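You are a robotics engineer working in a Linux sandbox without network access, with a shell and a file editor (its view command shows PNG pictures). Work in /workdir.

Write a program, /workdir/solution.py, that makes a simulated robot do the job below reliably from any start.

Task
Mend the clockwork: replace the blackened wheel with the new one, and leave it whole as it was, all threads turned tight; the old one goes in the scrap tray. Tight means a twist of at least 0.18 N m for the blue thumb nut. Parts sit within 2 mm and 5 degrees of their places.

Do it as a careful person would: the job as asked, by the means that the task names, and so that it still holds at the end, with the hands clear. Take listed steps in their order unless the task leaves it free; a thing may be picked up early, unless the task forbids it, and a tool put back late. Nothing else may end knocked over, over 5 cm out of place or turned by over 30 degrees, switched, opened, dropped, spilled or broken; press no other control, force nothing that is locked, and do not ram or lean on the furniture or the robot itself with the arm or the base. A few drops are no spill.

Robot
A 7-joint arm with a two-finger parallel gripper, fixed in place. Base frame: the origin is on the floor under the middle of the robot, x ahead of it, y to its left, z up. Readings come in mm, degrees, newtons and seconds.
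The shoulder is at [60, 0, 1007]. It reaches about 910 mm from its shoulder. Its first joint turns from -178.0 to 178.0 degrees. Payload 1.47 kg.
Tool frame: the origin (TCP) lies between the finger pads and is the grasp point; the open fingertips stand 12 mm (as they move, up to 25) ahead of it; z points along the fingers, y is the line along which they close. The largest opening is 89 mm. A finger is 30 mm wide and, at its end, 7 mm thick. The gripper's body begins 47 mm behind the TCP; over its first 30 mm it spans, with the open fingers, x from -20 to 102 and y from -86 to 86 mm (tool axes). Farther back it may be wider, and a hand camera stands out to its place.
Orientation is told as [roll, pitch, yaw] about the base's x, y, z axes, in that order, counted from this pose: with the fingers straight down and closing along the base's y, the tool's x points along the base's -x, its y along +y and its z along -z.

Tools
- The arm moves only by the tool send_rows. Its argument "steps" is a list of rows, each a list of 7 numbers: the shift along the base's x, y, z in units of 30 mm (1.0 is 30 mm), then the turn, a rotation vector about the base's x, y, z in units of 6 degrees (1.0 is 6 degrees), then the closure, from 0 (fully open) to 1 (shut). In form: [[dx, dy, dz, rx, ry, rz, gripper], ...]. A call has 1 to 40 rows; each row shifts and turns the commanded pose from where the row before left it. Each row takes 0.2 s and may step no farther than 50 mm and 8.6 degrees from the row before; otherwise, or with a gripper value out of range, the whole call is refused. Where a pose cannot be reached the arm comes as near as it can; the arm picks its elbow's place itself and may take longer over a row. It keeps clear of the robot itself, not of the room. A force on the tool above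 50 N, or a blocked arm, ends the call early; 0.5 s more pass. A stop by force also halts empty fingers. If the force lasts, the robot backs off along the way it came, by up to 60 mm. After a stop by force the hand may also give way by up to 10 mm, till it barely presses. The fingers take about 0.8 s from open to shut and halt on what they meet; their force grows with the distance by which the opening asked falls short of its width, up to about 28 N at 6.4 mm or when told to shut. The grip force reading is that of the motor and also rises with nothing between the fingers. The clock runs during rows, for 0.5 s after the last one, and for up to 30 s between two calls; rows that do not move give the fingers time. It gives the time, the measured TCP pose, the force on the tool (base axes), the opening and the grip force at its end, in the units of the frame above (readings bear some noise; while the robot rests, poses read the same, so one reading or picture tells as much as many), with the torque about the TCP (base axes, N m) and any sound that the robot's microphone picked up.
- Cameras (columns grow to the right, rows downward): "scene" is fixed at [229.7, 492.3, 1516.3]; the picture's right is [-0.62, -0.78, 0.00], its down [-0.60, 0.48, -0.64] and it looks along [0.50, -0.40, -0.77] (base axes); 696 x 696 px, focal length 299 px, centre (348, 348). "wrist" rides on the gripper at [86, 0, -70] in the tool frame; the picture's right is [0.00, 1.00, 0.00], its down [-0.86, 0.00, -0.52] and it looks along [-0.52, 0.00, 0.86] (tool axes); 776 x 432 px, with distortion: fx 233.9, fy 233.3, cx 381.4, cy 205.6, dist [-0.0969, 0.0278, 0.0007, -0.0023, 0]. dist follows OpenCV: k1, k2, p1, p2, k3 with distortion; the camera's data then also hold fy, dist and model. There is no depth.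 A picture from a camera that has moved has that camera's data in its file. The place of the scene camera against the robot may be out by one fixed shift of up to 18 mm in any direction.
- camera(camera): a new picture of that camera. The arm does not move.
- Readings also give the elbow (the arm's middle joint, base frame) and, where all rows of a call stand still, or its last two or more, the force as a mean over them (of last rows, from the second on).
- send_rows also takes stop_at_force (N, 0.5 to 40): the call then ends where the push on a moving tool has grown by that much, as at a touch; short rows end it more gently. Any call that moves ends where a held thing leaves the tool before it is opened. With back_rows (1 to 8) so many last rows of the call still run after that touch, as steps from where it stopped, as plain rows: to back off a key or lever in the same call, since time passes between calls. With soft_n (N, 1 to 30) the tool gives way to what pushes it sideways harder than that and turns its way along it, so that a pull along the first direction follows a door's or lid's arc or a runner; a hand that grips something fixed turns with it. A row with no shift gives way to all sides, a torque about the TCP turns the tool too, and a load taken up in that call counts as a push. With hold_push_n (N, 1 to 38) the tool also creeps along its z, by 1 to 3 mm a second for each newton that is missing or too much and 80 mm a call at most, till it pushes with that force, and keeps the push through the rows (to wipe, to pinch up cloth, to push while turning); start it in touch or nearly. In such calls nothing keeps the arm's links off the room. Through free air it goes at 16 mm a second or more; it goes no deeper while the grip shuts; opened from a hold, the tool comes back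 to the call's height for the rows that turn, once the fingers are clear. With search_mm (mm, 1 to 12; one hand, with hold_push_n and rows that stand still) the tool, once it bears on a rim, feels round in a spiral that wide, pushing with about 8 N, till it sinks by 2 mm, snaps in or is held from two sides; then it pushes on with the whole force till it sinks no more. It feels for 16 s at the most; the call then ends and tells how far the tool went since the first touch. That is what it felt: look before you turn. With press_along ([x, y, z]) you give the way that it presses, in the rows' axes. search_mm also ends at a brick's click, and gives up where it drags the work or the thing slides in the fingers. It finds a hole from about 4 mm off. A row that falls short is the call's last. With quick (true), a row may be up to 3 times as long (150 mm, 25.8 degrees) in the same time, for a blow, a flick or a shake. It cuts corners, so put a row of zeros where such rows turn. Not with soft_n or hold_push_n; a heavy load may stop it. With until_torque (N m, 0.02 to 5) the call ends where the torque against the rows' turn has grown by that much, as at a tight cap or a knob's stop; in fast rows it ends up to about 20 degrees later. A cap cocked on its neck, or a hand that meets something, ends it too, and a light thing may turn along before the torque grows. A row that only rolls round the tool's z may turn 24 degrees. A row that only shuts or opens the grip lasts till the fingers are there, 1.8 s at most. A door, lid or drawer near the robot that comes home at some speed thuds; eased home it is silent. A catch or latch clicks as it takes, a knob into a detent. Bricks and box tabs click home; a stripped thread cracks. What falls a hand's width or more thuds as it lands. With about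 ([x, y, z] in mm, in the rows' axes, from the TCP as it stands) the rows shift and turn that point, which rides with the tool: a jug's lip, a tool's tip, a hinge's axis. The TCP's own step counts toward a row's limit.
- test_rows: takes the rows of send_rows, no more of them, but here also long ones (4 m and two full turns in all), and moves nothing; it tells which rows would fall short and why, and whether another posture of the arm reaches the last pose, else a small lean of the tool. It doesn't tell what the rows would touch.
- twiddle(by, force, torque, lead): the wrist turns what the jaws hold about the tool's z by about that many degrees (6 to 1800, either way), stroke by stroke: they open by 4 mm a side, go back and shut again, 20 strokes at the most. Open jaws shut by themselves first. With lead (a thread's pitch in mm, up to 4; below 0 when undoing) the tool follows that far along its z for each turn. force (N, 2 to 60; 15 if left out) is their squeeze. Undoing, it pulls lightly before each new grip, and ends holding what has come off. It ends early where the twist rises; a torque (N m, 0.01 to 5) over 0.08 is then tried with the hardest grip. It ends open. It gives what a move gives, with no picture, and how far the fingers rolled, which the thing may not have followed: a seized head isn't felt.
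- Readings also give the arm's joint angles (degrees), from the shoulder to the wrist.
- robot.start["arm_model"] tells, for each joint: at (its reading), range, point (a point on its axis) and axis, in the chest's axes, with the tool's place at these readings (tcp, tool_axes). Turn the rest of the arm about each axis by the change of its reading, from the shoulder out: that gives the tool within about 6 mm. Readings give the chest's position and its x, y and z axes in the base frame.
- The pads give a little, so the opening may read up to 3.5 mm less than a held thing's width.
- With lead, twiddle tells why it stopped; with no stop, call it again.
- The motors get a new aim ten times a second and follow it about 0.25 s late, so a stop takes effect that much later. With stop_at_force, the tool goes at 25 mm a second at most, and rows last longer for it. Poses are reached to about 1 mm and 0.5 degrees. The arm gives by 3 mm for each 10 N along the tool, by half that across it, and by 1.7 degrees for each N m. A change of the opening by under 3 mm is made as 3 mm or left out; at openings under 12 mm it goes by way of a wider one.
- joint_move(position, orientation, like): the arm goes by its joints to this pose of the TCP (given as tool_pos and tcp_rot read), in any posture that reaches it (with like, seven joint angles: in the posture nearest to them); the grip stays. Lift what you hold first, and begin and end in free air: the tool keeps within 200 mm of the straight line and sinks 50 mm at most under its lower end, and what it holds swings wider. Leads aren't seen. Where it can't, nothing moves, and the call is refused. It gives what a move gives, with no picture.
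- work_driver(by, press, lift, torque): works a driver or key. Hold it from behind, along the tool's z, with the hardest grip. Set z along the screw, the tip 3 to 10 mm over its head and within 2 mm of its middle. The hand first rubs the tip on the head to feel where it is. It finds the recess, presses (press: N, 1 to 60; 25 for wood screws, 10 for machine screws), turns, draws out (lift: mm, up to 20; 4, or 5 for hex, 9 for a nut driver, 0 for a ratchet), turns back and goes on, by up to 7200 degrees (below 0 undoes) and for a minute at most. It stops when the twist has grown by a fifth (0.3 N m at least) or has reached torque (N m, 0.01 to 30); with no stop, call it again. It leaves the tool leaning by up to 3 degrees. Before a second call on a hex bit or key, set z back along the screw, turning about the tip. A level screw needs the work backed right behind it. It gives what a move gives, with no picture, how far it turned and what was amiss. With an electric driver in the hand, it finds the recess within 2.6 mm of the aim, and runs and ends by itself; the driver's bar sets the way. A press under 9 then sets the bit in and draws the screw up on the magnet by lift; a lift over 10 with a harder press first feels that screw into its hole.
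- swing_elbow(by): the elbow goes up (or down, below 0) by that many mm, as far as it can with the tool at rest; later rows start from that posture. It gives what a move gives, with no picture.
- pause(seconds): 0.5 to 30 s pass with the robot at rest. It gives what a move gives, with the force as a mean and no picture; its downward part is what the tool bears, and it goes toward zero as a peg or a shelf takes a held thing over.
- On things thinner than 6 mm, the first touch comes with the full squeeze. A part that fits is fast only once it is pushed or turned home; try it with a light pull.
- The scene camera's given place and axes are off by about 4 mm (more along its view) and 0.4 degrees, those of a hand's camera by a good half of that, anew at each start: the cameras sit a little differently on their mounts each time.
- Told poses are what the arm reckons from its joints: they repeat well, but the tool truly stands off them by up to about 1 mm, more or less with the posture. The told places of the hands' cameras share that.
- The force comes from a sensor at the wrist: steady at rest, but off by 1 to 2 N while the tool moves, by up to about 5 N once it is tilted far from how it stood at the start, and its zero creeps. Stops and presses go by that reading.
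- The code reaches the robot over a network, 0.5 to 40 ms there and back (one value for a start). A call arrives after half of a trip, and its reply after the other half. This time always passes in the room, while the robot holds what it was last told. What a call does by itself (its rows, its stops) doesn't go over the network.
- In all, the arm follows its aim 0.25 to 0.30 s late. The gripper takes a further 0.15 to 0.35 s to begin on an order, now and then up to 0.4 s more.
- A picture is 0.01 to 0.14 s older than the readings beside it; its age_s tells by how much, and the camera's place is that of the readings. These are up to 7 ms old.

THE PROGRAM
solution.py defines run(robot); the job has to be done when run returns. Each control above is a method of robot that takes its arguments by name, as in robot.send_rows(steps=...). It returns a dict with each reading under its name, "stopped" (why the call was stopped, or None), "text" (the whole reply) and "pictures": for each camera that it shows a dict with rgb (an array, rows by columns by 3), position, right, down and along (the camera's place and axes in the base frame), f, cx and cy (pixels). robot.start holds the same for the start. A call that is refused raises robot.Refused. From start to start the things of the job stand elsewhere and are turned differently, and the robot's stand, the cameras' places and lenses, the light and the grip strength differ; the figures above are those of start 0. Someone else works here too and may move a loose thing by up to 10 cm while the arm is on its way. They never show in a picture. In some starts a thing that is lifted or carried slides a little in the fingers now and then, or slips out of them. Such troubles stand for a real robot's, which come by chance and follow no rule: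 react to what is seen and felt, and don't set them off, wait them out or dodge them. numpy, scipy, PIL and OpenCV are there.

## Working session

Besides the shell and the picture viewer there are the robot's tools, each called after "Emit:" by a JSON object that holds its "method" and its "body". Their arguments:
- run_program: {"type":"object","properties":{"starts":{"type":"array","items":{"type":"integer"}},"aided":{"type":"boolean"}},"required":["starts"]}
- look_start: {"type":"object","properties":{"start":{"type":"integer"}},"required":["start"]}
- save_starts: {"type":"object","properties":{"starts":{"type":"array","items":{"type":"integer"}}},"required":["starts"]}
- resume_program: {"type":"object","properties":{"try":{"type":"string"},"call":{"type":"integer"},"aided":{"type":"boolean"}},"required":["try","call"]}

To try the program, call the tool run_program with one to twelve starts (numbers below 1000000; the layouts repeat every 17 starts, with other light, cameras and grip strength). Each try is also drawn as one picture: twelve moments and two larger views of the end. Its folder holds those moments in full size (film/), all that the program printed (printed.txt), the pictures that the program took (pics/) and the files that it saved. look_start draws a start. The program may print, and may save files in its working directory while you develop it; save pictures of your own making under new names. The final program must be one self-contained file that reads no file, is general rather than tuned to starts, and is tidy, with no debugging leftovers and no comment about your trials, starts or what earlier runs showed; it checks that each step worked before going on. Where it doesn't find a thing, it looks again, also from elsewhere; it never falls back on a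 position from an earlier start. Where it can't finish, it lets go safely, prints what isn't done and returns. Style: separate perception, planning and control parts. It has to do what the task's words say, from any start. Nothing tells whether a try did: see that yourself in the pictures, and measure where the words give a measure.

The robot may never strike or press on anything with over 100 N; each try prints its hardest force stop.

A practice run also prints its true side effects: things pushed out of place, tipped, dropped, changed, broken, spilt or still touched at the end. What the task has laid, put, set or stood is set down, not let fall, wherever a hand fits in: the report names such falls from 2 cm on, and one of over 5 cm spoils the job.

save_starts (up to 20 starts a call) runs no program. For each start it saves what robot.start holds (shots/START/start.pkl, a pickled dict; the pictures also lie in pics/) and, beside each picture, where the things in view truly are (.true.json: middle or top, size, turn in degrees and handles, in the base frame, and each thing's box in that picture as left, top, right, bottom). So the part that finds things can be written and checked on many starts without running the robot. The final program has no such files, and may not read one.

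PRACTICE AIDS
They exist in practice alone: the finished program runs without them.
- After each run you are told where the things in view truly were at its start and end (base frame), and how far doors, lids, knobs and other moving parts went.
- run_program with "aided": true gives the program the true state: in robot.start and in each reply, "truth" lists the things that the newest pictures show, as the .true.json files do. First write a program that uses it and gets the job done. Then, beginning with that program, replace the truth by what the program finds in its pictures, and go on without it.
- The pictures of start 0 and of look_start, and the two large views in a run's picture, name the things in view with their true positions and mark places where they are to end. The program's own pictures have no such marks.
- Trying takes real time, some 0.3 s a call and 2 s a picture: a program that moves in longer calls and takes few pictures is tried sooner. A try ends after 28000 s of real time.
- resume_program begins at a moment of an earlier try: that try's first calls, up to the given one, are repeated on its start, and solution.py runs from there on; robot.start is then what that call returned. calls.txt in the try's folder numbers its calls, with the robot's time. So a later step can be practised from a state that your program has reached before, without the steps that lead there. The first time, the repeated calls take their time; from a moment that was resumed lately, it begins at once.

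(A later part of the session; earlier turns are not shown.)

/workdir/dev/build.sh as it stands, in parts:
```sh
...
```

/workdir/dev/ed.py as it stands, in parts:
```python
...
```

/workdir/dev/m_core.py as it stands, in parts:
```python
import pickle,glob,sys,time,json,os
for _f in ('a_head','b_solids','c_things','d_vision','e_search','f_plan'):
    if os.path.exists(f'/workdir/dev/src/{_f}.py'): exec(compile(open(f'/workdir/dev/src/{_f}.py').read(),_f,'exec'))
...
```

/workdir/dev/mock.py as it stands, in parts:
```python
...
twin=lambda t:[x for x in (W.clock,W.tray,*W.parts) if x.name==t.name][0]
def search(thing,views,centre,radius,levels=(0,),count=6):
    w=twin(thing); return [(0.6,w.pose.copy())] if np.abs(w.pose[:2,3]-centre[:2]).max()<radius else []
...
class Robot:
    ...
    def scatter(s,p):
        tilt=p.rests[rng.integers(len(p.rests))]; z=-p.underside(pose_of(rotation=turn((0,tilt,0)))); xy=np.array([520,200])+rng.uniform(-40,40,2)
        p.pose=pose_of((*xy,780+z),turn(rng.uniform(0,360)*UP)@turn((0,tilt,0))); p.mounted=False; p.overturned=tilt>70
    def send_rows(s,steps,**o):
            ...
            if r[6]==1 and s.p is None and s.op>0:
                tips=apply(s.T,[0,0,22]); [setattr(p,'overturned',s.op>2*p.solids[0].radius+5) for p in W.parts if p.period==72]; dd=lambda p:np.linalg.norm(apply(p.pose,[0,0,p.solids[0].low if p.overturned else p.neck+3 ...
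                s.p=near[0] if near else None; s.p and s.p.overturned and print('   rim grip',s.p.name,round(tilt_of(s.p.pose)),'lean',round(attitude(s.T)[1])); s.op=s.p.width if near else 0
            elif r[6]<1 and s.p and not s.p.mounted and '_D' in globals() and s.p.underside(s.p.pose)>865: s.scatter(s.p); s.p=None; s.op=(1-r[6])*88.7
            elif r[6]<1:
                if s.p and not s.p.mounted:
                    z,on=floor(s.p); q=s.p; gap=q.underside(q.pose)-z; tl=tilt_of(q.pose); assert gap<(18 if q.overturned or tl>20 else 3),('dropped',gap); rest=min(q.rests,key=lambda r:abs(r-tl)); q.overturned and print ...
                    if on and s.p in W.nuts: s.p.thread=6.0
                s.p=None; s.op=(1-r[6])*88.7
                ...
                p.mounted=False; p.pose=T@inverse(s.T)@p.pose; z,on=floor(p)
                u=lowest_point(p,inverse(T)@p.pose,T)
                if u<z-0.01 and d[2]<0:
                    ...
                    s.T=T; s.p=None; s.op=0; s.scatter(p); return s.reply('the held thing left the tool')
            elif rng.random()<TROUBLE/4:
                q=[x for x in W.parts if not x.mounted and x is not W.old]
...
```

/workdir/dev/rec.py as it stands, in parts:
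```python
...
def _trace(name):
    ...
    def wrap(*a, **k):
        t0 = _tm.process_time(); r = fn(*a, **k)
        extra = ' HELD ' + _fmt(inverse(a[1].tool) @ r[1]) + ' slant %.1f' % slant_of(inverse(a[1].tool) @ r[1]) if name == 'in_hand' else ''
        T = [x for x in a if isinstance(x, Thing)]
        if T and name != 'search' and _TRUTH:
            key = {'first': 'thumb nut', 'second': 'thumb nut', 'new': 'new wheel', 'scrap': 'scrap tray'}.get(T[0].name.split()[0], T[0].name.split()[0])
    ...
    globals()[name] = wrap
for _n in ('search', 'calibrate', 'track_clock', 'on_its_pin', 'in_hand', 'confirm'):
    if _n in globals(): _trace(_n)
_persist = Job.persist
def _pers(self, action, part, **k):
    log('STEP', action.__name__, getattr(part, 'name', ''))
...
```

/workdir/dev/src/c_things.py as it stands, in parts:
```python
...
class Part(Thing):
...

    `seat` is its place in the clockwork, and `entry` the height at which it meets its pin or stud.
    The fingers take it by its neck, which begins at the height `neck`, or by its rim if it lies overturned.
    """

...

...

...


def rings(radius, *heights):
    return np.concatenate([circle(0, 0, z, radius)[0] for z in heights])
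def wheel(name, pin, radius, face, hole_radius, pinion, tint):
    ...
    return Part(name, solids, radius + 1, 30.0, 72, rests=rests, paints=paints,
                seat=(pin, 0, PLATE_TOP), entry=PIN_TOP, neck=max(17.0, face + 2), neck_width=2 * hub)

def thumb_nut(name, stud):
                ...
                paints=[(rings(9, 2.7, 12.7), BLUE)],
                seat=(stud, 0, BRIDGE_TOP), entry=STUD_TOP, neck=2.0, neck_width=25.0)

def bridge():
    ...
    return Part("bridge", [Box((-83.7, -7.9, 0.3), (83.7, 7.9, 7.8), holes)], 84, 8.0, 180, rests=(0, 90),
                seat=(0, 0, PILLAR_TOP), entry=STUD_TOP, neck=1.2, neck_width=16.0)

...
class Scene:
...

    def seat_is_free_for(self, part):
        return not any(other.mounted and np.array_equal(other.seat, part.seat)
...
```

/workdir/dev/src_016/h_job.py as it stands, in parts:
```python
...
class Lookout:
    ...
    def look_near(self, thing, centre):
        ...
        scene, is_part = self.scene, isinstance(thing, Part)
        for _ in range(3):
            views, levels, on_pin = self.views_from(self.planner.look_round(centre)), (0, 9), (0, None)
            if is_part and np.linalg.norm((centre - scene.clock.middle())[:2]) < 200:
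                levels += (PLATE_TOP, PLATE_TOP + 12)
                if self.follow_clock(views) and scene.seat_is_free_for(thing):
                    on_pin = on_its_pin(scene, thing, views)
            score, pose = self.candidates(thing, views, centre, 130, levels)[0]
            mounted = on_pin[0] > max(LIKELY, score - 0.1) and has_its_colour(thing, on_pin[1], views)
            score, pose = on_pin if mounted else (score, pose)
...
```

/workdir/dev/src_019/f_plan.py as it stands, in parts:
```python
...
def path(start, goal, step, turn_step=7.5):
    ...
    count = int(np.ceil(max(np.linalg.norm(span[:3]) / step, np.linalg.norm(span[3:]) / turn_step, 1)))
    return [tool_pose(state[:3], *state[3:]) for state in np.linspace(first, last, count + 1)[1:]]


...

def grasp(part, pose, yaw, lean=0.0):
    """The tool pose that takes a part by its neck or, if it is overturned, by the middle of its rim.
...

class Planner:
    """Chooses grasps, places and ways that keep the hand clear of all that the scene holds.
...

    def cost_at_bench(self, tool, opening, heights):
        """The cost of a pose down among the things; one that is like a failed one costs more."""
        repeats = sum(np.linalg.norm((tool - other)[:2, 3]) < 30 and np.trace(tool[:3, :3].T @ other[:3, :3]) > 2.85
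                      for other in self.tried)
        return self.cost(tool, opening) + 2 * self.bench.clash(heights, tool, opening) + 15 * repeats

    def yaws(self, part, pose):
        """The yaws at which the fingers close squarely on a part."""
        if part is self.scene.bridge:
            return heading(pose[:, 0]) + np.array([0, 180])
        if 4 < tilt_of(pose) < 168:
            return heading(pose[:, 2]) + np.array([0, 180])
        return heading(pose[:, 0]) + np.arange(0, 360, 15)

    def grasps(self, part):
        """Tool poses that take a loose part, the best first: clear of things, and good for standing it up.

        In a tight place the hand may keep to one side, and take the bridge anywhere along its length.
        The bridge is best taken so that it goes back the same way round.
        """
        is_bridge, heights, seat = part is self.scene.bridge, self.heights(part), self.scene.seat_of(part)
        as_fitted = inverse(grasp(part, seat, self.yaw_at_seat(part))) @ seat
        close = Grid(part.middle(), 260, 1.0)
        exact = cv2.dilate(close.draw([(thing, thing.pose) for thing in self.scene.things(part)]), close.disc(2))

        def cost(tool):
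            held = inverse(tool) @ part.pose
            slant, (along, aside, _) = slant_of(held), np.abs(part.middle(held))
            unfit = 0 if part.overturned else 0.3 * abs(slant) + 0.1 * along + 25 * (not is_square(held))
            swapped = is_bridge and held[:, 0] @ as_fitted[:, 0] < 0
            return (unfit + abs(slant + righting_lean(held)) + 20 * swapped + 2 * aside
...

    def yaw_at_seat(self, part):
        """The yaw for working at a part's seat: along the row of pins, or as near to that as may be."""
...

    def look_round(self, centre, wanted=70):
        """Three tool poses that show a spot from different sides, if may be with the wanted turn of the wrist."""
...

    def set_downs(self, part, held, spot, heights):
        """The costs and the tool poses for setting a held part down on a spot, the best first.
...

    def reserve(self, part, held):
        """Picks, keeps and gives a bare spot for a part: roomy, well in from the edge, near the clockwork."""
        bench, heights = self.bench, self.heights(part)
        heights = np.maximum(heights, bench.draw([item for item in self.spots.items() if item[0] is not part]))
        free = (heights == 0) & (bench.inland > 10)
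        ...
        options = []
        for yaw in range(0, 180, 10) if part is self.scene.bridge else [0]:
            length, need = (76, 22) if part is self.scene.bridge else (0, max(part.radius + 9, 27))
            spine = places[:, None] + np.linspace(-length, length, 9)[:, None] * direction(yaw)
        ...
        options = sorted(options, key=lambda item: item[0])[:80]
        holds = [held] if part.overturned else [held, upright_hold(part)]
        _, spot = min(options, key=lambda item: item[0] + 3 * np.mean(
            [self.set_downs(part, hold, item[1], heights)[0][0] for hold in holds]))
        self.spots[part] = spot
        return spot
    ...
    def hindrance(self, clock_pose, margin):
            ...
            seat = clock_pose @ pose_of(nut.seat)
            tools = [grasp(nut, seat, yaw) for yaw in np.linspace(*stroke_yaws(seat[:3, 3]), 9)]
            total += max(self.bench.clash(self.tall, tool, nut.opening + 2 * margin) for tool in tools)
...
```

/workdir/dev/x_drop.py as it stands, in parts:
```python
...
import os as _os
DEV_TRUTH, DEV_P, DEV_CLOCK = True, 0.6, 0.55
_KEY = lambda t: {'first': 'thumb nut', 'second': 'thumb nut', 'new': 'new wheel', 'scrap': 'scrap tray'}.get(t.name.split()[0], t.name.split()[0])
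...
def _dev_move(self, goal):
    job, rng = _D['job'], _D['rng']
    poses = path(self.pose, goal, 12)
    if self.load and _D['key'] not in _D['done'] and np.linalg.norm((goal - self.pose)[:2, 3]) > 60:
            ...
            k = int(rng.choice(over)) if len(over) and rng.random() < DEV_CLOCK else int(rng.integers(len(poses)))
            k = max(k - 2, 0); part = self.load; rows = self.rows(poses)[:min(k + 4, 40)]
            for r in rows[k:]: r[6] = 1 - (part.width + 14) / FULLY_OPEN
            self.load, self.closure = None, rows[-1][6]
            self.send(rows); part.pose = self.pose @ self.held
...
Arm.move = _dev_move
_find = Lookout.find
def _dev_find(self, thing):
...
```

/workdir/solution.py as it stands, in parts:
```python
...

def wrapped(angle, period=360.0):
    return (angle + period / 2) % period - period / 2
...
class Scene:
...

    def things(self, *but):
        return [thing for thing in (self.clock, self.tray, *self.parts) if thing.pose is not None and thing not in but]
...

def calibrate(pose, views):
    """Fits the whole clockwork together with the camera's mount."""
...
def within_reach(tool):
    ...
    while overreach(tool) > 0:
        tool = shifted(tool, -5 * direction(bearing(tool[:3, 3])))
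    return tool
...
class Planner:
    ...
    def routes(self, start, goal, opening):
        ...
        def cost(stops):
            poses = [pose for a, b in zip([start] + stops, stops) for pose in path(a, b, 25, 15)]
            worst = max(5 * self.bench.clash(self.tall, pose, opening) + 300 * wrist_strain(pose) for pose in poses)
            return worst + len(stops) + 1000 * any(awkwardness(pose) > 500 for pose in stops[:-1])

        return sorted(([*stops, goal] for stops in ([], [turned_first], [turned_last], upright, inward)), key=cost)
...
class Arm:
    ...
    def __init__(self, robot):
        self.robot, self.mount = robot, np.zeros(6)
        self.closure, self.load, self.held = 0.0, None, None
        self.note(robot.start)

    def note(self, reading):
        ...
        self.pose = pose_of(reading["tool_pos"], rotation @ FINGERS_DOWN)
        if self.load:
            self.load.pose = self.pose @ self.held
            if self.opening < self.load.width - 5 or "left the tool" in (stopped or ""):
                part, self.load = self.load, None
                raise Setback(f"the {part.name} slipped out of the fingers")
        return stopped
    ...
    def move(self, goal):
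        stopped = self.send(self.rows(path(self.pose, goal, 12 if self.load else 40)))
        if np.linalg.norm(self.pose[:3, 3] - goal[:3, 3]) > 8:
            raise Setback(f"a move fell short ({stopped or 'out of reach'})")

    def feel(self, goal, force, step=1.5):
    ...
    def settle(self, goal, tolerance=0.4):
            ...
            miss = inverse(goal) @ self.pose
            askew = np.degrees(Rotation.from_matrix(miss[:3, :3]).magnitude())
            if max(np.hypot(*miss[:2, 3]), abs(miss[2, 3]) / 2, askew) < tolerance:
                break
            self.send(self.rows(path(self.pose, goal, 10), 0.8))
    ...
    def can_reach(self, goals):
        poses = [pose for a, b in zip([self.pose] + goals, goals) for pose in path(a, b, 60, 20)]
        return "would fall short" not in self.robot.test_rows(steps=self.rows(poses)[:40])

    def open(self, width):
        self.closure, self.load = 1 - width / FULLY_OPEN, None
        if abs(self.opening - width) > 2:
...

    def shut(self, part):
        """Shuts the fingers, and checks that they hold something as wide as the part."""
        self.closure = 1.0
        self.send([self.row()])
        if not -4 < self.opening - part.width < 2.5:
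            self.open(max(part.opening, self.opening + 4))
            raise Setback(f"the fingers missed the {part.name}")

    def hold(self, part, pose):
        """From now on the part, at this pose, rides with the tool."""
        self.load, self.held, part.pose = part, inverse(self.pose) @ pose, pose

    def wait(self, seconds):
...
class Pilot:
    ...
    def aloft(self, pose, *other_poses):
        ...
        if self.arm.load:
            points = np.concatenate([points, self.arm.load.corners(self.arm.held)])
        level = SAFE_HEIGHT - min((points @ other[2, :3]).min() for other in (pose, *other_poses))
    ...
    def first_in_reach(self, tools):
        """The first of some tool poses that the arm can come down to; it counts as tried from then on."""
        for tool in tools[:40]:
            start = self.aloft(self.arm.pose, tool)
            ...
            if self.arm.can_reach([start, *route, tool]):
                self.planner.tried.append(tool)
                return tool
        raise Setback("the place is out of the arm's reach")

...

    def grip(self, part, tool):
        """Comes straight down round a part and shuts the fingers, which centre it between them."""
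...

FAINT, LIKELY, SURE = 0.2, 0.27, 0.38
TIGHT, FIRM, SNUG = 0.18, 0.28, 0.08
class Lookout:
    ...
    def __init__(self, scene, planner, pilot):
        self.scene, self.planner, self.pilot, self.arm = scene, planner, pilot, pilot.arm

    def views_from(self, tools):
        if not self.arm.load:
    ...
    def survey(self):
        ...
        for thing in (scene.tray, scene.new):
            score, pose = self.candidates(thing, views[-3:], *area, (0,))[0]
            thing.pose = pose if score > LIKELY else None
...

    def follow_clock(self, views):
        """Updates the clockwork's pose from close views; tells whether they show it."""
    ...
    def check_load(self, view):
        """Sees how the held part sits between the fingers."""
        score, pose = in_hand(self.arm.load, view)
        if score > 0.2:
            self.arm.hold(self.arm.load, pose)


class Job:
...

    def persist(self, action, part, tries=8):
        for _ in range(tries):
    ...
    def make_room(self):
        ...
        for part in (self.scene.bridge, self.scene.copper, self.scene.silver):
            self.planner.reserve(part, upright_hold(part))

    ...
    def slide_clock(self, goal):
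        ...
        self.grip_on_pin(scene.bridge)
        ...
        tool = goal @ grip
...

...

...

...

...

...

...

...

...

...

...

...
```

```bash
cd /workdir; cat > /tmp/e1.py <<'EOF'
exec(open('/workdir/dev/ed.py').read())
between('c_things','''    The fingers take it by its neck, which begins''','''def rings(''','''    The fingers take it by its neck, which begins at the height `neck` and has the given `width`.
    """

    def __init__(self, *shape, seat, entry, neck, width, **looks):
        super().__init__(*shape, **looks)
        self.seat, self.entry, self.neck, self.width = np.array(seat), entry, neck, width
        self.opening, self.mounted = width + 12, True


''')
sub('c_things',("neck_width=2 * hub","width=2 * hub"),("neck_width=25.0","width=25.0"),("neck_width=16.0","width=16.0"),
('''    def seat_is_free_for(self, part):''','''    def would_be_on_its_pin(self, part, pose):
        x, y, rise = apply(inverse(self.seat_of(part)), pose[:3, 3])
        return bool(np.hypot(x, y) < 1.5 and rise < 18 and tilt_of(pose) < 4)

    def seat_is_free_for(self, part):'''))

between('f_plan','def grasp(part, pose, yaw','class Planner:','''def by_neck(part, pose, yaw, lean=0.0):
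    """The tool pose that takes a part by its neck.

    Where the fingers come aslant, a corner of the pads goes to the foot of the line that they hold.
    """
    tool = tool_pose((0, 0, 0), yaw, lean)
    slant = pose[:3, 2] @ tool[:3, 0]
    from_corner = min(PAD_HALF_WIDTH, 0.35 * (part.height - part.neck) / max(abs(slant), 1e-6))
    on_tips = [-np.sign(slant) * (PAD_HALF_WIDTH - from_corner), 0, fingertips(part.width)]
    return shifted(tool, apply(pose, (part.neck + from_corner * abs(slant)) * UP) - apply(tool, on_tips))


def poised(part, tool):
    """The pose from which a grasp is begun, with the fingertips a little over the part."""
    lowest = apply(tool, hand_points(round(part.opening)))[:, 2].min()
    return shifted(tool, (part.corners(part.pose)[:, 2].max() + 10 - lowest) * UP)


class Grasp:
    """A way to hold a part: the tool pose that takes it, and the part's pose in the tool frame.

    A rough grasp is no good for fitting the part, but serves to stand it up on the bench.
    `flaw` is a cost for an unsure hold.
    """

    def __init__(self, part, pose, tool, width, is_rough=False, flaw=0.0):
        self.part, self.tool, self.held = part, tool, inverse(tool) @ pose
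        self.width, self.opening, self.is_rough, self.flaw = width, width + 12, is_rough, flaw

    def with_gaps(self, left, right):
        """The same grasp, begun with these gaps beside the part."""
        pose, tool = self.tool @ self.held, nudged(self.tool, [0, (left - right) / 2, 0, 0, 0, 0])
        grasp = Grasp(self.part, pose, tool, self.width, self.is_rough, self.flaw + 2 * (12 - left - right))
        grasp.opening = max(self.width + left + right, 13)
        return grasp

    def aim(self):
        """The tool pose, moved along with the part if that has been seen anew."""
        part, before = self.part, self.tool @ self.held
        swing = heading(part.pose[:, 0]) - heading(before[:, 0]) if part.is_long else 0.0
        return pose_of(part.middle(), turn(swing * UP)) @ shifted(self.tool, -part.middle(before))

    def righting(self):
        """The lean that brings the part as near to upright as the hand can, and the tilt that is left then."""
        axis = self.held[:3, 2]
        if self.part.is_long:
            axis = np.cross(self.held[:3, 0], (0, -np.sign(self.held[0, 0]), 0))
        lean = np.clip(np.degrees(np.arctan2(-axis[0], -axis[2])), LEANS[0], LEANS[-1]) * (abs(axis[1]) < 0.7)
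        return lean, np.degrees(np.arccos(np.clip(tool_pose((0, 0, 0), 0, lean)[2, :3] @ axis, -1, 1)))

    def lowest_point(self, tool):
        """The height of what is lowest of the hand and the part in it."""
        return min(self.part.underside(tool @ self.held), apply(tool, hand_points(round(self.width)))[:, 2].min())

    def placing(self, position, yaw):
        """The tool pose that stands the part up on a position."""
        tool = tool_pose((0, 0, 0), yaw, self.righting()[0])
        return shifted(tool, position - [*self.part.middle(tool @ self.held)[:2], self.lowest_point(tool)])


def square_grasp(part, pose, yaw):
    return Grasp(part, pose, by_neck(part, pose, yaw), part.width)


def square_yaws(part, pose):
    """The yaws at which the fingers close squarely on a part's neck."""
    if part.is_long:
        return heading(pose[:, 0]) + np.array([0, 180])
    if tilt_of(pose) > 4:
        return heading(pose[:, 2]) + np.array([0, 180])
    return heading(pose[:, 0]) + np.arange(0, 360, 15)


def neck_grasps(part):
    """Grasps on a part's neck, with any lean; only one straight down on the bare bench is square."""
    on_bench = abs(part.pose[2, 3] - BENCH) + tilt_of(part.pose) < 0.1
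    for yaw, lean in product(square_yaws(part, part.pose), LEANS) if tilt_of(part.pose) < 70 else ():
        tool = by_neck(part, part.pose, yaw, lean)
        slant = tilt_of(inverse(tool) @ part.pose)
        yield Grasp(part, part.pose, tool, part.width, bool(lean) or not on_bench, 0.3 * (180 - slant))


def bar_grasps(bar):
    """Grasps across the bridge, anywhere along it and however it is rolled."""
    axes = Rotation.align_vectors([bar.pose[:3, 0], UP], [(1, 0, 0), UP], [np.inf, 1])[0].as_matrix()
    unrolled = pose_of(bar.middle(), axes) @ pose_of(-bar.middle(np.eye(4)))
    width = np.ptp(bar.corners(bar.pose) @ axes[:, 1])
    on_bench = abs(bar.pose[2, 3] - BENCH) + tilt_of(bar.pose) < 0.1
    for along, yaw, lean in product(range(-80, 81, 16), square_yaws(bar, unrolled), LEANS):
        tool = by_neck(bar, nudged(unrolled, [along, 0, 0, 0, 0, 0]), yaw, lean)
        flaw = 0.3 * (180 - tilt_of(inverse(tool) @ unrolled)) + 0.1 * abs(along)
        yield Grasp(bar, bar.pose, tool, width, bool(lean or along) or not on_bench, flaw)


def pinches(part, grid, heights):
    """Rough grasps on a round part's main body from any side, as deep as a height grid lets the fingers go.

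    The fingers meet its rim or, where they close along its axis, the top of its faces.
    """
    body, corners = part.solids[0], part.corners(part.pose)
    for yaw, lean in product(heading(part.pose[:, 2]) + np.arange(0, 360, 15), (-56, -42, -28, -14, 0, 14, 28)):
        turned = tool_pose((0, 0, 0), yaw, lean)
        _, closing, ahead = (inverse(part.pose) @ turned)[:3, :3].T
        askew = np.degrees(np.arcsin(min(abs(closing[2]), 1)))
        sides = [heading(-ahead)] if askew > 45 else [heading(closing), heading(-closing)]
        contacts = apply(part.pose, [[body.radius * direction(side) + height * UP
                                      for height in np.linspace(body.low, body.high, 3)] for side in sides])
        for along in (-10, 0, 10):
            tips = contacts.mean((0, 1)) + turned[:3, :3] @ [along, 0, 10]
            between = corners[corners[:, 2] > tips[2] - PAD_HALF_WIDTH * abs(turned[2, 0]) - 1] @ turned[:3, 1]
            width = np.ptp(between)
            tips += (between.min() + width / 2 - tips @ turned[:3, 1]) * turned[:3, 1]
            hand = apply(shifted(turned, tips - fingertips(width) * turned[:3, 2]), hand_points(round(width + 6)))
            tips += np.clip((grid.read(heights, hand) + BENCH + 1.5 - hand[:, 2]).max(), 0, 12) * UP
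            x, _, z = np.moveaxis((contacts - tips) @ turned[:3, :3], -1, 0)
            bite = np.minimum(-z, PAD_HALF_WIDTH - np.abs(x)).max(1).min()
            if bite > 2:
                flaw = 10 + 0.03 * min(askew, 90 - askew) ** 2 + 1.5 * max(8 - bite, 0) ** 2
                yield Grasp(part, part.pose, shifted(turned, tips - fingertips(width) * turned[:3, 2]), width, True, flaw)


''')
between('f_plan','    def cost_at_bench(','    def yaw_at_seat(','''    def cost_at_bench(self, tool, opening, heights):
        return self.cost(tool, opening) + 2 * self.bench.clash(heights, tool, opening)

    def wary(self, cost, tool):
        """A cost, raised for each failed pose nearby that closes the same way, and more if it also leans alike."""
        alike = [np.sum(tool[:3, 1:3] * other[:3, 1:3], 0) for other in self.tried
                 if np.linalg.norm((tool - other)[:2, 3]) < 30]
        repeats = sum((abs(closing) > 0.95) + (min(closing, pointing) > 0.95) * 1 for closing, pointing in alike)
        return (cost + 30) * (1 + repeats / 3)

    def grasps(self, part):
        """Ways to take a loose part, the best first: clear of things, and good for standing it up.

        The bridge is best taken so that it goes back the same way round.
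        """
        heights, close = self.heights(part), Grid(part.middle(), 260, 1.0)
        exact = close.grown(close.draw([(thing, thing.pose) for thing in self.scene.things(part)]), 2)
        as_fitted = self.grasp_at_seat(part, self.scene.seat_of(part)).held

        def cost(grasp):
            swapped = part.is_long and grasp.held[:, 0] @ as_fitted[:, 0] < 0
            unfit = grasp.flaw + 25 * grasp.is_rough + grasp.righting()[1] + 20 * swapped
            return self.wary(unfit + 30 * close.clash(exact, grasp.tool, grasp.opening)
                             + self.cost_at_bench(grasp.tool, grasp.opening, heights), grasp.tool)

        grasps = bar_grasps(part) if part.is_long else [*neck_grasps(part), *pinches(part, close, exact)]
        best = sorted(grasps, key=lambda grasp: cost(grasp.with_gaps(3, 3)))[:60]
        return sorted((grasp.with_gaps(*gaps) for grasp in best for gaps in product((3, 6), repeat=2)), key=cost)

''')
between('f_plan','    def yaw_at_seat(','    def look_round(','''    def grasp_at_seat(self, part, pose):
        """The grasp for a part at its seat: along the row of pins, or as near to that as may be."""
        seat = self.scene.seat_of(part)
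        if part in self.scene.nuts:
            return square_grasp(part, pose, stroke_yaws(seat[:3, 3])[1])
        yaw = min(square_yaws(part, seat), key=lambda yaw: self.cost(by_neck(part, seat, yaw), part.opening)
                  + 0.05 * abs(wrapped(yaw - heading(seat[:, 0]), 180)))
        return square_grasp(part, pose, yaw)

''')
between('f_plan','    def set_downs(','    def reserve(','''    def set_downs(self, grasp, spot, heights):
        """The costs and the tool poses for setting a held part down on a spot, the best first.

        A part that is left far from upright needs a second turn, so there has to be room for taking it again.
        """
        lean, tilt = grasp.righting()
        again = [(180, lean), (0, LEANS[0] + LEANS[-1] - lean)] if tilt > 30 else []

        def cost(tool):
            tips, yaw = [0, 0, fingertips(grasp.width)], attitude(tool)[0]
            retakes = [tool_pose(apply(tool, tips) + 8 * UP, yaw + swing, new_lean) @ pose_of(-np.array(tips))
                       for swing, new_lean in again]
            later = min((self.cost_at_bench(retake, grasp.opening, heights) for retake in retakes), default=0)
            return self.wary(self.cost_at_bench(tool, grasp.opening, heights) + later, tool)

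        tools = [grasp.placing(spot[:3, 3], yaw) for yaw in square_yaws(grasp.part, spot)]
        return sorted(((cost(tool), tool) for tool in tools), key=lambda item: item[0])

''')
sub('f_plan',('''    def reserve(self, part, held):
        """Picks, keeps and gives a bare spot for a part: roomy, well in from the edge, near the clockwork."""
        bench, heights = self.bench, self.heights(part)
''','''    def reserve(self, part, grasp=None):
        """Picks, keeps and gives a bare spot for a part: roomy, well in from the edge, near the clockwork."""
        bench, heights = self.bench, self.heights(part)
'''),
("for yaw in range(0, 180, 10) if part is self.scene.bridge else [0]:","for yaw in range(0, 180, 10) if part.is_long else [0]:"),
("(76, 22) if part is self.scene.bridge else","(76, 22) if part.is_long else"),
('''        holds = [held] if part.overturned else [held, upright_hold(part)]
        _, spot = min(options, key=lambda item: item[0] + 3 * np.mean(
            [self.set_downs(part, hold, item[1], heights)[0][0] for hold in holds]))
''','''        grasps = [square_grasp(part, np.eye(4), 0)] + [grasp] * bool(grasp and grasp.is_rough)
        _, spot = min(options, key=lambda item: item[0] + 3 * np.mean(
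            [self.set_downs(grasp, item[1], heights)[0][0] for grasp in grasps]))
'''),
("tools = [grasp(nut, seat, yaw) for yaw in","tools = [by_neck(nut, seat, yaw) for yaw in"),
('''    return [tool_pose(state[:3], *state[3:]) for state in np.linspace(first, last, count + 1)[1:]]
''','''    poses = [tool_pose(state[:3], *state[3:]) for state in np.linspace(first, last, count + 1)[1:]]
    return [*map(within_reach, poses[:-1]), poses[-1]] if step > 10 else poses
'''))
EOF
python /tmp/e1.py
```

```text
(no output)
```

```bash
cd /workdir; cat > /tmp/e2.py <<'EOF'
exec(open('/workdir/dev/ed.py').read())
sub('f_plan',('''    poses = [tool_pose(state[:3], *state[3:]) for state in np.linspace(first, last, count + 1)[1:]]
    return [*map(within_reach, poses[:-1]), poses[-1]] if step > 10 else poses
''','''    return [tool_pose(state[:3], *state[3:]) for state in np.linspace(first, last, count + 1)[1:]]


def flight(stops, step, turn_step=7.5):
    """A path through free air; it bends towards the robot where turning the hand would overstretch the arm."""
    poses = [pose for start, goal in zip(stops, stops[1:]) for pose in path(start, goal, step, turn_step)]
    return [*map(within_reach, poses[:-1]), poses[-1]]
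'''),
("shifted(tool, -5 * direction(bearing(tool[:3, 3])))","shifted(tool, -2 * direction(bearing(tool[:3, 3])))"),
('''            poses = [pose for a, b in zip([start] + stops, stops) for pose in path(a, b, 25, 15)]
            worst = max(5 * self.bench.clash(self.tall, pose, opening) + 300 * wrist_strain(pose) for pose in poses)
''','''            worst = max(5 * self.bench.clash(self.tall, pose, opening) + 300 * wrist_strain(pose)
                        for pose in flight([start, *stops], 25, 15))
'''))
sub('g_control',('''        self.closure, self.load, self.held = 0.0, None, None
        self.note(robot.start)
''','''        self.closure, self.grasp = 0.0, None
        self.note(robot.start)

    @property
    def load(self):
        return self.grasp and self.grasp.part
'''),
('''        if self.load:
            self.load.pose = self.pose @ self.held
            if self.opening < self.load.width - 5 or "left the tool" in (stopped or ""):
                part, self.load = self.load, None
''','''        if self.grasp:
            self.load.pose = self.pose @ self.grasp.held
            if self.opening < self.grasp.least_width or "left the tool" in (stopped or ""):
                part, self.grasp = self.load, None
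'''),
('''        stopped = self.send(self.rows(path(self.pose, goal, 12 if self.load else 40)))
        if np.linalg.norm(self.pose[:3, 3] - goal[:3, 3]) > 8:
            raise Setback(f"a move fell short ({stopped or 'out of reach'})")
''','''        for _ in range(3):
            stopped = self.send(self.rows(flight([self.pose, goal], 12 if self.load else 34)))
            if np.linalg.norm(self.pose[:3, 3] - goal[:3, 3]) < 8 and angle_between(self.pose, goal) < 5:
                return
            if stopped:
                break
        raise Setback(f"a move fell short ({stopped or 'out of reach'})")
'''),
('''            askew = np.degrees(Rotation.from_matrix(miss[:3, :3]).magnitude())
            if max(np.hypot(*miss[:2, 3]), abs(miss[2, 3]) / 2, askew) < tolerance:
''','''            if max(np.hypot(*miss[:2, 3]), abs(miss[2, 3]) / 2, angle_between(self.pose, goal)) < tolerance:
'''),
('''        poses = [pose for a, b in zip([self.pose] + goals, goals) for pose in path(a, b, 60, 20)]
        return "would fall short" not in self.robot.test_rows(steps=self.rows(poses)[:40])
''','''        rows = self.rows(flight([self.pose, *goals], 60, 20))
        return "would fall short" not in self.robot.test_rows(steps=rows[:40])
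'''),
("self.closure, self.load = 1 - width / FULLY_OPEN, None","self.closure, self.grasp = 1 - width / FULLY_OPEN, None"),
('''    def shut(self, part):
        """Shuts the fingers, and checks that they hold something as wide as the part."""
        self.closure = 1.0
        self.send([self.row()])
        if not -4 < self.opening - part.width < 2.5:
            self.open(max(part.opening, self.opening + 4))
            raise Setback(f"the fingers missed the {part.name}")

    def hold(self, part, pose):
        """From now on the part, at this pose, rides with the tool."""
        self.load, self.held, part.pose = part, inverse(self.pose) @ pose, pose
''','''    def shut(self, grasp):
        """Shuts the fingers, and checks that they hold something of a grasp's width."""
        self.closure = 1.0
        self.send([self.row()])
        if not grasp.least_width < self.opening < grasp.width + 2.5:
            self.open(max(grasp.opening, self.opening + 4))
            raise Setback(f"the fingers missed the {grasp.part.name}")

    def hold(self, grasp, pose):
        """From now on a grasp's part, at this pose, rides with the tool."""
        self.grasp, grasp.held, grasp.part.pose = grasp, inverse(self.pose) @ pose, pose
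'''),
("self.arm.load.corners(self.arm.held)","self.arm.load.corners(self.arm.grasp.held)"),
('''        """The first of some tool poses that the arm can come down to; it counts as tried from then on."""
        for tool in tools[:40]:''','''        """The index of the first tool pose that the arm can come down to; it counts as tried from then on."""
        for index, tool in enumerate(tools[:60]):'''),
('''                self.planner.tried.append(tool)
                return tool
''','''                self.planner.tried.append(tool)
                return index
'''))
between('g_control','    def grip(self, part, tool):',None,'''    def grip(self, grasp):
        """Comes straight down round a part and shuts the fingers, which centre it between them."""
        arm, part, tool = self.arm, grasp.part, grasp.aim()
        arm.settle(shifted(tool, (arm.pose[2, 3] - tool[2, 3]) * UP), 0.9)
        short = arm.feel(tool, 4, 4) * (arm.pose[2, 3] - tool[2, 3])
        if short > (6 if grasp.is_rough else 2) or not (short > 2 or arm.settle(tool)):
            raise Setback(f"the fingers did not get down to the {part.name}")
        arm.shut(grasp)
        self.planner.tried.clear()
        held = shifted(inverse(tool) @ part.pose, (inverse(arm.pose) @ tool)[:3, 3])
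        arm.hold(grasp, arm.pose @ shifted(held, part.middle(held) * [0, -1, 0] * (not grasp.is_rough)))


''')
sub('f_plan',('''        self.width, self.opening, self.is_rough, self.flaw = width, width + 12, is_rough, flaw
''','''        self.width, self.opening, self.is_rough, self.flaw = width, width + 12, is_rough, flaw
        self.least_width = 0.8 if is_rough else width - 4.5
'''))
sub('a_head',('''def wrapped(''','''def angle_between(pose, other):
    return np.degrees(Rotation.from_matrix(pose[:3, :3].T @ other[:3, :3]).magnitude())


def wrapped('''))

sub('e_search',('''def calibrate(''','''def right_way_up(nut, pose, views):
    """Tells a nut that stands on its collar from one that lies on its face: that is lower, and shows the collar."""
    if 4 < tilt_of(pose) < 176 or nut.underside(pose) > BENCH + 2.5:
        return pose
    body, collar = nut.solids
    _, upright = refine(nut, flat_pose(*pose[:2, 3], BENCH - collar.high / 2), views, [4, 4, 4, 0, 0])
    flipped = nudged(upright, [0, 0, body.low + body.high, 180, 0, 0])
    shown = match([Cylinder(0, 0, collar.radius, collar.low, collar.high)], flipped, views, [([body], flipped)])
    return at_rest(nut, flipped if BENCH - upright[2, 3] + 16 * shown > 3.7 else upright)


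def calibrate('''))

between('h_job','            score, pose = self.candidates(thing, views[-3:]','    def follow_clock(','''            score, pose = best_of(self.candidates(thing, views[-3:], *area))
            thing.pose = pose if score > FAINT else None
        self.find(scene.new)
        if scene.tray.pose is None:
            self.find(scene.tray)
        self.planner.take_map(BenchMap(views, scene))
        self.clutter = self.planner.bench.fixed > 0

    def candidates(self, thing, views, centre, radius, aloft=False):
        """Where a thing may lie, with scores; the places of the bench's own clutter count for less."""
        known = [other for other in self.scene.things(thing) if not (other.mounted and thing is self.scene.clock)]
        found = search(thing, views, centre, radius, known, aloft)
        if self.clutter is None:
            return found
        return [(score - 0.2 * self.planner.bench.read(self.clutter, thing.corners(pose)).mean(), pose)
                for score, pose in found]

    def find(self, thing):
        """Looks for a thing where it was last seen and then over the whole bench, and takes the best of it all."""
        seen = [] if thing.pose is None else self.look_near(thing, thing.middle(), 0)
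        for bearings in SWEEPS:
            if best_of(seen)[0] > (SURE if bearings is SWEEPS[0] else LIKELY):
                break
            views = self.views_from(survey_views(bearings))
            found = self.candidates(thing, views, *surveyed_area(bearings))
            for pose in distinct(thing, [finding for finding in found if finding[0] > FAINT / 2], 80, 3):
                if best_of(seen)[0] <= SURE:
                    seen += self.look_near(thing, thing.middle(pose), FAINT)
        score, pose = best_of(seen)
        if score < FAINT:
            raise Unfinished(f"the {thing.name} cannot be found")
        self.scene.record(thing, pose if thing is self.scene.clock else levelled(pose))

    def look_near(self, thing, centre, least_score):
        """Looks round a place, from other sides too while in doubt, and gives the best finding of each look.

        A finding counts for more if it bears out an earlier one.
        """
        seen, earlier = [], [] if thing.pose is None else [thing.middle()]
        for side in (70, 130, 30):
            score, pose = self.look_from(thing, centre, side)
            if score <= least_score:
                if least_score:
                    break
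                continue
            middle = thing.middle(pose)
            score += 0.12 * any(np.linalg.norm(middle - other) < 6 for other in earlier)
            seen.append((score, pose))
            earlier.append(middle)
            if score > SURE and np.linalg.norm((middle - centre)[:2]) < 35:
                break
            if best_of(seen)[0] > LIKELY:
                centre = thing.middle(best_of(seen)[1])
        return seen

    def look_from(self, thing, centre, side):
        """The best finding in three close views of a place."""
        scene, is_part = self.scene, isinstance(thing, Part)
        views, found = self.views_from(self.planner.look_round(centre, side)), []
        near_clock = is_part and np.linalg.norm((centre - scene.clock.middle())[:2]) < 200
        if near_clock and self.follow_clock(views) and scene.seat_is_free_for(thing):
            score, pose = on_its_pin(scene, thing, views)
            found += [(score + 0.1, pose)] * (score > FAINT)
        score, pose = best_of(found + self.candidates(thing, views, centre, 130, is_part))
        return score, right_way_up(thing, pose, views) if score > 0 and thing in scene.nuts else pose

''')
sub('h_job',("FAINT, LIKELY, SURE = 0.2, 0.27, 0.38","FAINT, LIKELY, SURE = 0.18, 0.27, 0.42"),
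('''        self.scene, self.planner, self.pilot, self.arm = scene, planner, pilot, pilot.arm
''','''        self.scene, self.planner, self.pilot, self.arm = scene, planner, pilot, pilot.arm
        self.clutter = None
'''),
('''        """Sees how the held part sits between the fingers."""
        score, pose = in_hand(self.arm.load, view)
        if score > 0.2:
            self.arm.hold(self.arm.load, pose)
''','''        """Sees how a squarely held part sits between the fingers."""
        if not self.arm.grasp.is_rough:
            score, pose = in_hand(self.arm.load, view)
            if score > FAINT:
                self.arm.hold(self.arm.grasp, pose)
'''),
("self.planner.reserve(part, upright_hold(part))","self.planner.reserve(part)"),
("arm.load, grip = None, inverse(scene.clock.pose) @ arm.pose","arm.grasp, grip = None, inverse(scene.clock.pose) @ arm.pose"),
('''        tool, before = grasp(part, part.pose, self.planner.yaw_at_seat(part)), part.pose
        self.pilot.approach(poised(part, tool))
        self.lookout.check_clock()
        self.pilot.grip(part, self.planner.regrasp(part, tool, before))
''','''        grasp = self.planner.grasp_at_seat(part, part.pose)
        self.pilot.approach(poised(part, grasp.tool))
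        self.lookout.check_clock()
        self.pilot.grip(grasp)
'''),
("            if is_square(self.arm.held):\n","            if not self.arm.grasp.is_rough:\n"))
between('h_job','    def pick_up(','    def scrap(','''    def pick_up(self, part):
        grasps = self.planner.grasps(part)
        self.pilot.rise()
        grasp = grasps[self.pilot.first_in_reach([grasp.tool for grasp in grasps])]
        self.pilot.open(grasp.opening)
        self.pilot.approach(poised(part, grasp.tool))
        if not self.lookout.check(part):
            raise Setback(f"the {part.name} is not where it was")
        self.pilot.grip(grasp)

    def set_down(self, part, spot):
        """Stands the held part up on a spot, by touch, and lets go."""
        arm, grasp = self.arm, self.arm.grasp
        tools = [tool for _, tool in self.planner.set_downs(grasp, spot, self.planner.heights(part))]
        yaw, _ = attitude(tools[self.pilot.first_in_reach(tools)])

        def over_spot(rise):
            return grasp.placing(spot[:3, 3] + rise * UP, yaw)

        self.pilot.approach(over_spot(30))
        self.lookout.check_load(arm.look())
        touched = arm.feel(over_spot(10), 3, 4) or arm.feel(over_spot(-16), 2.5)
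        if not (touched and self.is_down_to(spot[2, 3] + (15 if grasp.is_rough else 5))):
            self.planner.block(spot, 25)
            raise Setback(f"the spot for the {part.name} is not clear")
        self.planner.tried.clear()
        on_edge = part.is_long and arm.opening < 0.75 * part.width
        arm.open(grasp.width + 16)
        if on_edge:
            self.topple()
        arm.feel(poised(part, arm.pose), 8, 5)
        if grasp.is_rough:
            self.lookout.find(part)
        else:
            part.pose = flat_pose(*part.pose[:2, 3], spot[2, 3], heading(part.pose[:, 0]))
            self.lookout.make_sure_of(part)

    def topple(self):
        """Tips over a bar that stands on edge between the open fingers, with a rising stroke to one side."""
        arm = self.arm
        low = apply(arm.pose, hand_points(round(arm.opening)))[:, 2].min()
        arm.feel(shifted(arm.pose, (BENCH + 6 - low) * UP), 3)
        arm.feel(shifted(arm.pose, (arm.opening / 2 + 12) * arm.pose[:3, 1] + 11 * UP), 10)

    def is_down_to(self, height):
        """Whether the held part has come down to a height, if only by sliding in the fingers."""
        arm = self.arm
        if arm.grasp.lowest_point(arm.pose) > height:
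            self.lookout.check_load(arm.look())
        return arm.grasp.lowest_point(arm.pose) <= height

    def park(self, part):
        self.fetch(part)
        self.set_down(part, self.planner.reserve(part, self.arm.grasp))
        del self.planner.spots[part]

''')
sub('h_job',("        yaw = self.planner.yaw_at_seat(part)\n","        yaw, _ = attitude(self.planner.grasp_at_seat(part, scene.seat_of(part)).tool)\n"),
("if part is scene.bridge else 0.0\n            return placing(part, arm.held, seat","if part.is_long else 0.0\n            return arm.grasp.placing(seat"),
("        arm.hold(nut, nut.pose)\n","        arm.hold(square_grasp(nut, nut.pose, attitude(arm.pose)[0]), nut.pose)\n"),
('''        arm.open(nut.opening)
        arm.roll(yaw - attitude(arm.pose)[0])
        arm.settle(grasp(nut, nut.pose, yaw), 0.9)
        idle_twist = arm.twist
        arm.shut(nut)
''','''        grasp = square_grasp(nut, nut.pose, yaw)
        arm.open(grasp.opening)
        arm.roll(yaw - attitude(arm.pose)[0])
        arm.settle(grasp.tool, 0.9)
        idle_twist = arm.twist
        arm.shut(grasp)
'''),("def persist(self, action, part, tries=8)","def persist(self, action, part, tries=10)"))
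sub('c_things',('''    def would_be_on_its_pin(self, part, pose):
        x, y, rise = apply(inverse(self.seat_of(part)), pose[:3, 3])
        return bool(np.hypot(x, y) < 1.5 and rise < 18 and tilt_of(pose) < 4)

''',''),
('''    def things(self, *but):''','''    def record(self, thing, pose):
        """Records where a thing has been found; the bridge, whose ends look alike, is taken not to have swapped them."""
        if thing is self.clock:
            self.put_clock(pose)
            return
        if thing.is_long and pose[:, 0] @ thing.pose[:, 0] < 0:
            pose = pose @ flat_pose(0, 0, 0, 180)
        thing.pose, thing.doubtful = pose, False
        if thing in self.parts:
            off = thing.corners(inverse(self.seat_of(thing)) @ pose).mean(0)
            askew = thing.is_long and abs(pose[:3, 0] @ self.clock.pose[:3, 1]) > 0.03
            thing.mounted = bool(np.hypot(*off[:2]) < 1.5 and tilt_of(pose) < 4 and not askew)

    def things(self, *but):'''))
EOF
python /tmp/e2.py; dev/build.sh; grep -n "overturned\|\.held\|is_square\|upright_hold" solution.py | head -30
```

```text
UNDEFINED slant_of in wrap
2027 solution.py
1039:        self.part, self.tool, self.held = part, tool, inverse(tool) @ pose
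1045:        pose, tool = self.tool @ self.held, nudged(self.tool, [0, (left - right) / 2, 0, 0, 0, 0])
1052:        part, before = self.part, self.tool @ self.held
1058:        axis = self.held[:3, 2]
1060:            axis = np.cross(self.held[:3, 0], (0, -np.sign(self.held[0, 0]), 0))
1066:        return min(self.part.underside(tool @ self.held), apply(tool, hand_points(round(self.width)))[:, 2].min())
1071:        return shifted(tool, position - [*self.part.middle(tool @ self.held)[:2], self.lowest_point(tool)])
1172:        as_fitted = self.grasp_at_seat(part, self.scene.seat_of(part)).held
1175:            swapped = part.is_long and grasp.held[:, 0] @ as_fitted[:, 0] < 0
1326:            self.load.pose = self.pose @ self.grasp.held
1411:        self.grasp, grasp.held, grasp.part.pose = grasp, inverse(self.pose) @ pose, pose
1431:            points = np.concatenate([points, self.arm.load.corners(self.arm.grasp.held)])
```

```bash
cd /workdir; cat > /tmp/e3.py <<'EOF'
exec(open('/workdir/dev/ed.py').read())
sub('h_job',("        self.pilot.rise()\n        grasp = grasps[","        grasp = grasps["))
sub('/workdir/dev/rec.py',(" + ' slant %.1f' % slant_of(inverse(a[1].tool) @ r[1])",""),
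("for _n in ('search', 'calibrate',","for _n in ('search', 'right_way_up', 'calibrate',"),
("        T = [x for x in a if isinstance(x, Thing)]\n        if T and name != 'search' and _TRUTH:","        T = [x for x in a if isinstance(x, Thing)]\n        if T and name not in ('search', 'right_way_up') and _TRUTH:"),
("_persist = Job.persist\n","""_record = Scene.record
def _rec(self, thing, pose):
    _record(self, thing, pose); log('   RECORD', thing.name, _fmt(thing.pose), 'mid', thing.middle().round(1), 'mounted', thing.mounted, 'local', apply(inverse(self.clock.pose), thing.middle()).round(0), [(t['centre'], t['tilt']) for t in (_TRUTH[0] if _TRUTH else []) if 'centre' in t and {'first': 'thumb nut', 'second': 'thumb nut'}.get(thing.name.split()[0], thing.name.split()[0] + ' wheel' * (thing.period == 72)) in t['name']])
    log('   STATE', _pk.dumps([(x.name, x.pose, x.mounted, 0) for x in self.things()], 0).hex())
Scene.record = _rec
_look_from = Lookout.look_from
def _lf(self, thing, centre, side):
    r = _look_from(self, thing, centre, side); log('   LOOK', thing.name, centre.round(0), side, _fmt(r)); return r
Lookout.look_from = _lf
_grip = Pilot.grip
def _gr(self, g):
    log('   GRASP', g.part.name, 'rough' * g.is_rough, 'w%.1f o%.1f flaw%.0f' % (g.width, g.opening, g.flaw), 'yaw %.0f lean %.0f' % attitude(g.tool), 'right %.0f left %.0f' % g.righting(), g.aim()[:3, 3].round(1)); return _grip(self, g)
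Pilot.grip = _gr
_persist = Job.persist
"""))
between('/workdir/dev/x_drop.py','_find = Lookout.find',None,'')
sub('/workdir/dev/x_drop.py',("DEV_TRUTH, DEV_P, DEV_CLOCK = True, 0.6, 0.55","DEV_P, DEV_CLOCK = 0.6, 0.55"),
("k = max(k - 2, 0); part = self.load;","k = max(k - 2, 0); part, g = self.load, self.grasp;"),("(part.width + 14)","(g.width + 14)"),("self.load, self.closure = None,","self.grasp, self.closure = None,"),("self.pose @ self.held","self.pose @ g.held"),
("poses = path(self.pose, goal, 12)","poses = flight([self.pose, goal], 12)"))
m='/workdir/dev/mock.py'
sub(m,("def search(thing,views,centre,radius,levels=(0,),count=6):","def right_way_up(n,p,v): return p\ndef search(thing,views,centre,radius,known=(),aloft=False,count=6):"),
("; p.mounted=False; p.overturned=tilt>70","; p.mounted=False"),
("z=-p.underside(pose_of(rotation=turn((0,tilt,0))));","z=-p.underside(pose_of(rotation=turn((tilt,0,0))))*(tilt>0);"),("turn(rng.uniform(0,360)*UP)@turn((0,tilt,0))); p.m","turn(rng.uniform(0,360)*UP)@turn((tilt,0,0))); p.m"),
("u=lowest_point(p,inverse(T)@p.pose,T)","u=Grasp(p,p.pose,T,s.op).lowest_point(T)"),
("            elif rng.random()<TROUBLE/4:","""            elif tilt_of(W.bridge.pose)>45 and np.linalg.norm(apply(T,[0,0,25])-W.bridge.middle())<20 and abs(d@T[:3,1])>0.8 and s.op<30:
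                print('   toppled'); W.bridge.pose=flat_pose(*(W.bridge.middle()+12*T[:3,1])[:2],780,heading(W.bridge.pose[:,0]))
            elif rng.random()<TROUBLE/4:"""))
between(m,"                tips=apply(s.T,[0,0,22]);","            elif r[6]<1 and s.p and not s.p.mounted and '_D'","""                def within(p):
                    c=p.corners(p.pose); c=np.linspace(c[:4],c[4:],60).reshape(-1,3) if p.is_long else np.concatenate([np.linspace(*apply(p.pose,so.corners()).reshape(2,-1,3),8).reshape(-1,3) for so in p.solids])
                    c=apply(inverse(s.T),c); return c[(abs(c[:,0])<15)&(c[:,2]<fingertips(s.op))&(abs(c[:,1])<s.op/2),1]
                near=sorted([p for p in W.parts if len(within(p))],key=lambda p:-len(within(p))); s.p=near[0] if near else None; s.op=float(np.ptp(within(s.p))) if near else 0
                if s.p and tilt_of(s.p.pose)>4: print('   grip',s.p.name,round(tilt_of(s.p.pose)),'lean',round(attitude(s.T)[1]),'w',round(s.op,1))
""")
between(m,"                    z,on=floor(s.p); q=s.p;","                    if on and s.p in W.nuts","""                    z,on=floor(s.p); q=s.p; gap=q.underside(q.pose)-z; tl=tilt_of(q.pose); assert gap<(18 if tl>4 else 3),('dropped',gap); q.pose=at_rest(q,q.pose) if tl>0.5 else q.pose; q.pose[2,3]+=z-q.underside(q.pose)+0.3*q.is_long; s.p.mounted=on
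                    if tl>4: print('   tumble',round(tl),'->',round(tilt_of(q.pose)),'gap',round(gap,1),'lean',round(attitude(s.T)[1]))
""")
EOF
python /tmp/e3.py; dev/build.sh; export OMP_NUM_THREADS=1; (time python dev/mock.py 1 0) 2>&1 | tail; python dev/mock.py 3 1 0.003 2>&1 | tail -40
```

```text
2039 solution.py
The first thumb nut took a twist of 0.45 N m.
The second thumb nut took a twist of 0.45 N m.
The clockwork is mended, and the blackened wheel lies in the scrap tray.
END t 641 [] True [-29, -29] [0. 0.]

real	0m19.193s
user	0m17.219s
sys	0m0.362s
The first thumb nut took a twist of 0.45 N m.
Setback: the second thumb nut is not where it was.
   grip second thumb nut 90 lean 28 w 24.8
   tumble 6 -> 0 gap 9.2 lean -56
The second thumb nut took a twist of 0.45 N m.
The clockwork is mended, and the blackened wheel lies in the scrap tray.
END t 707 [] True [-29, -29] [ 0. -0.]
```

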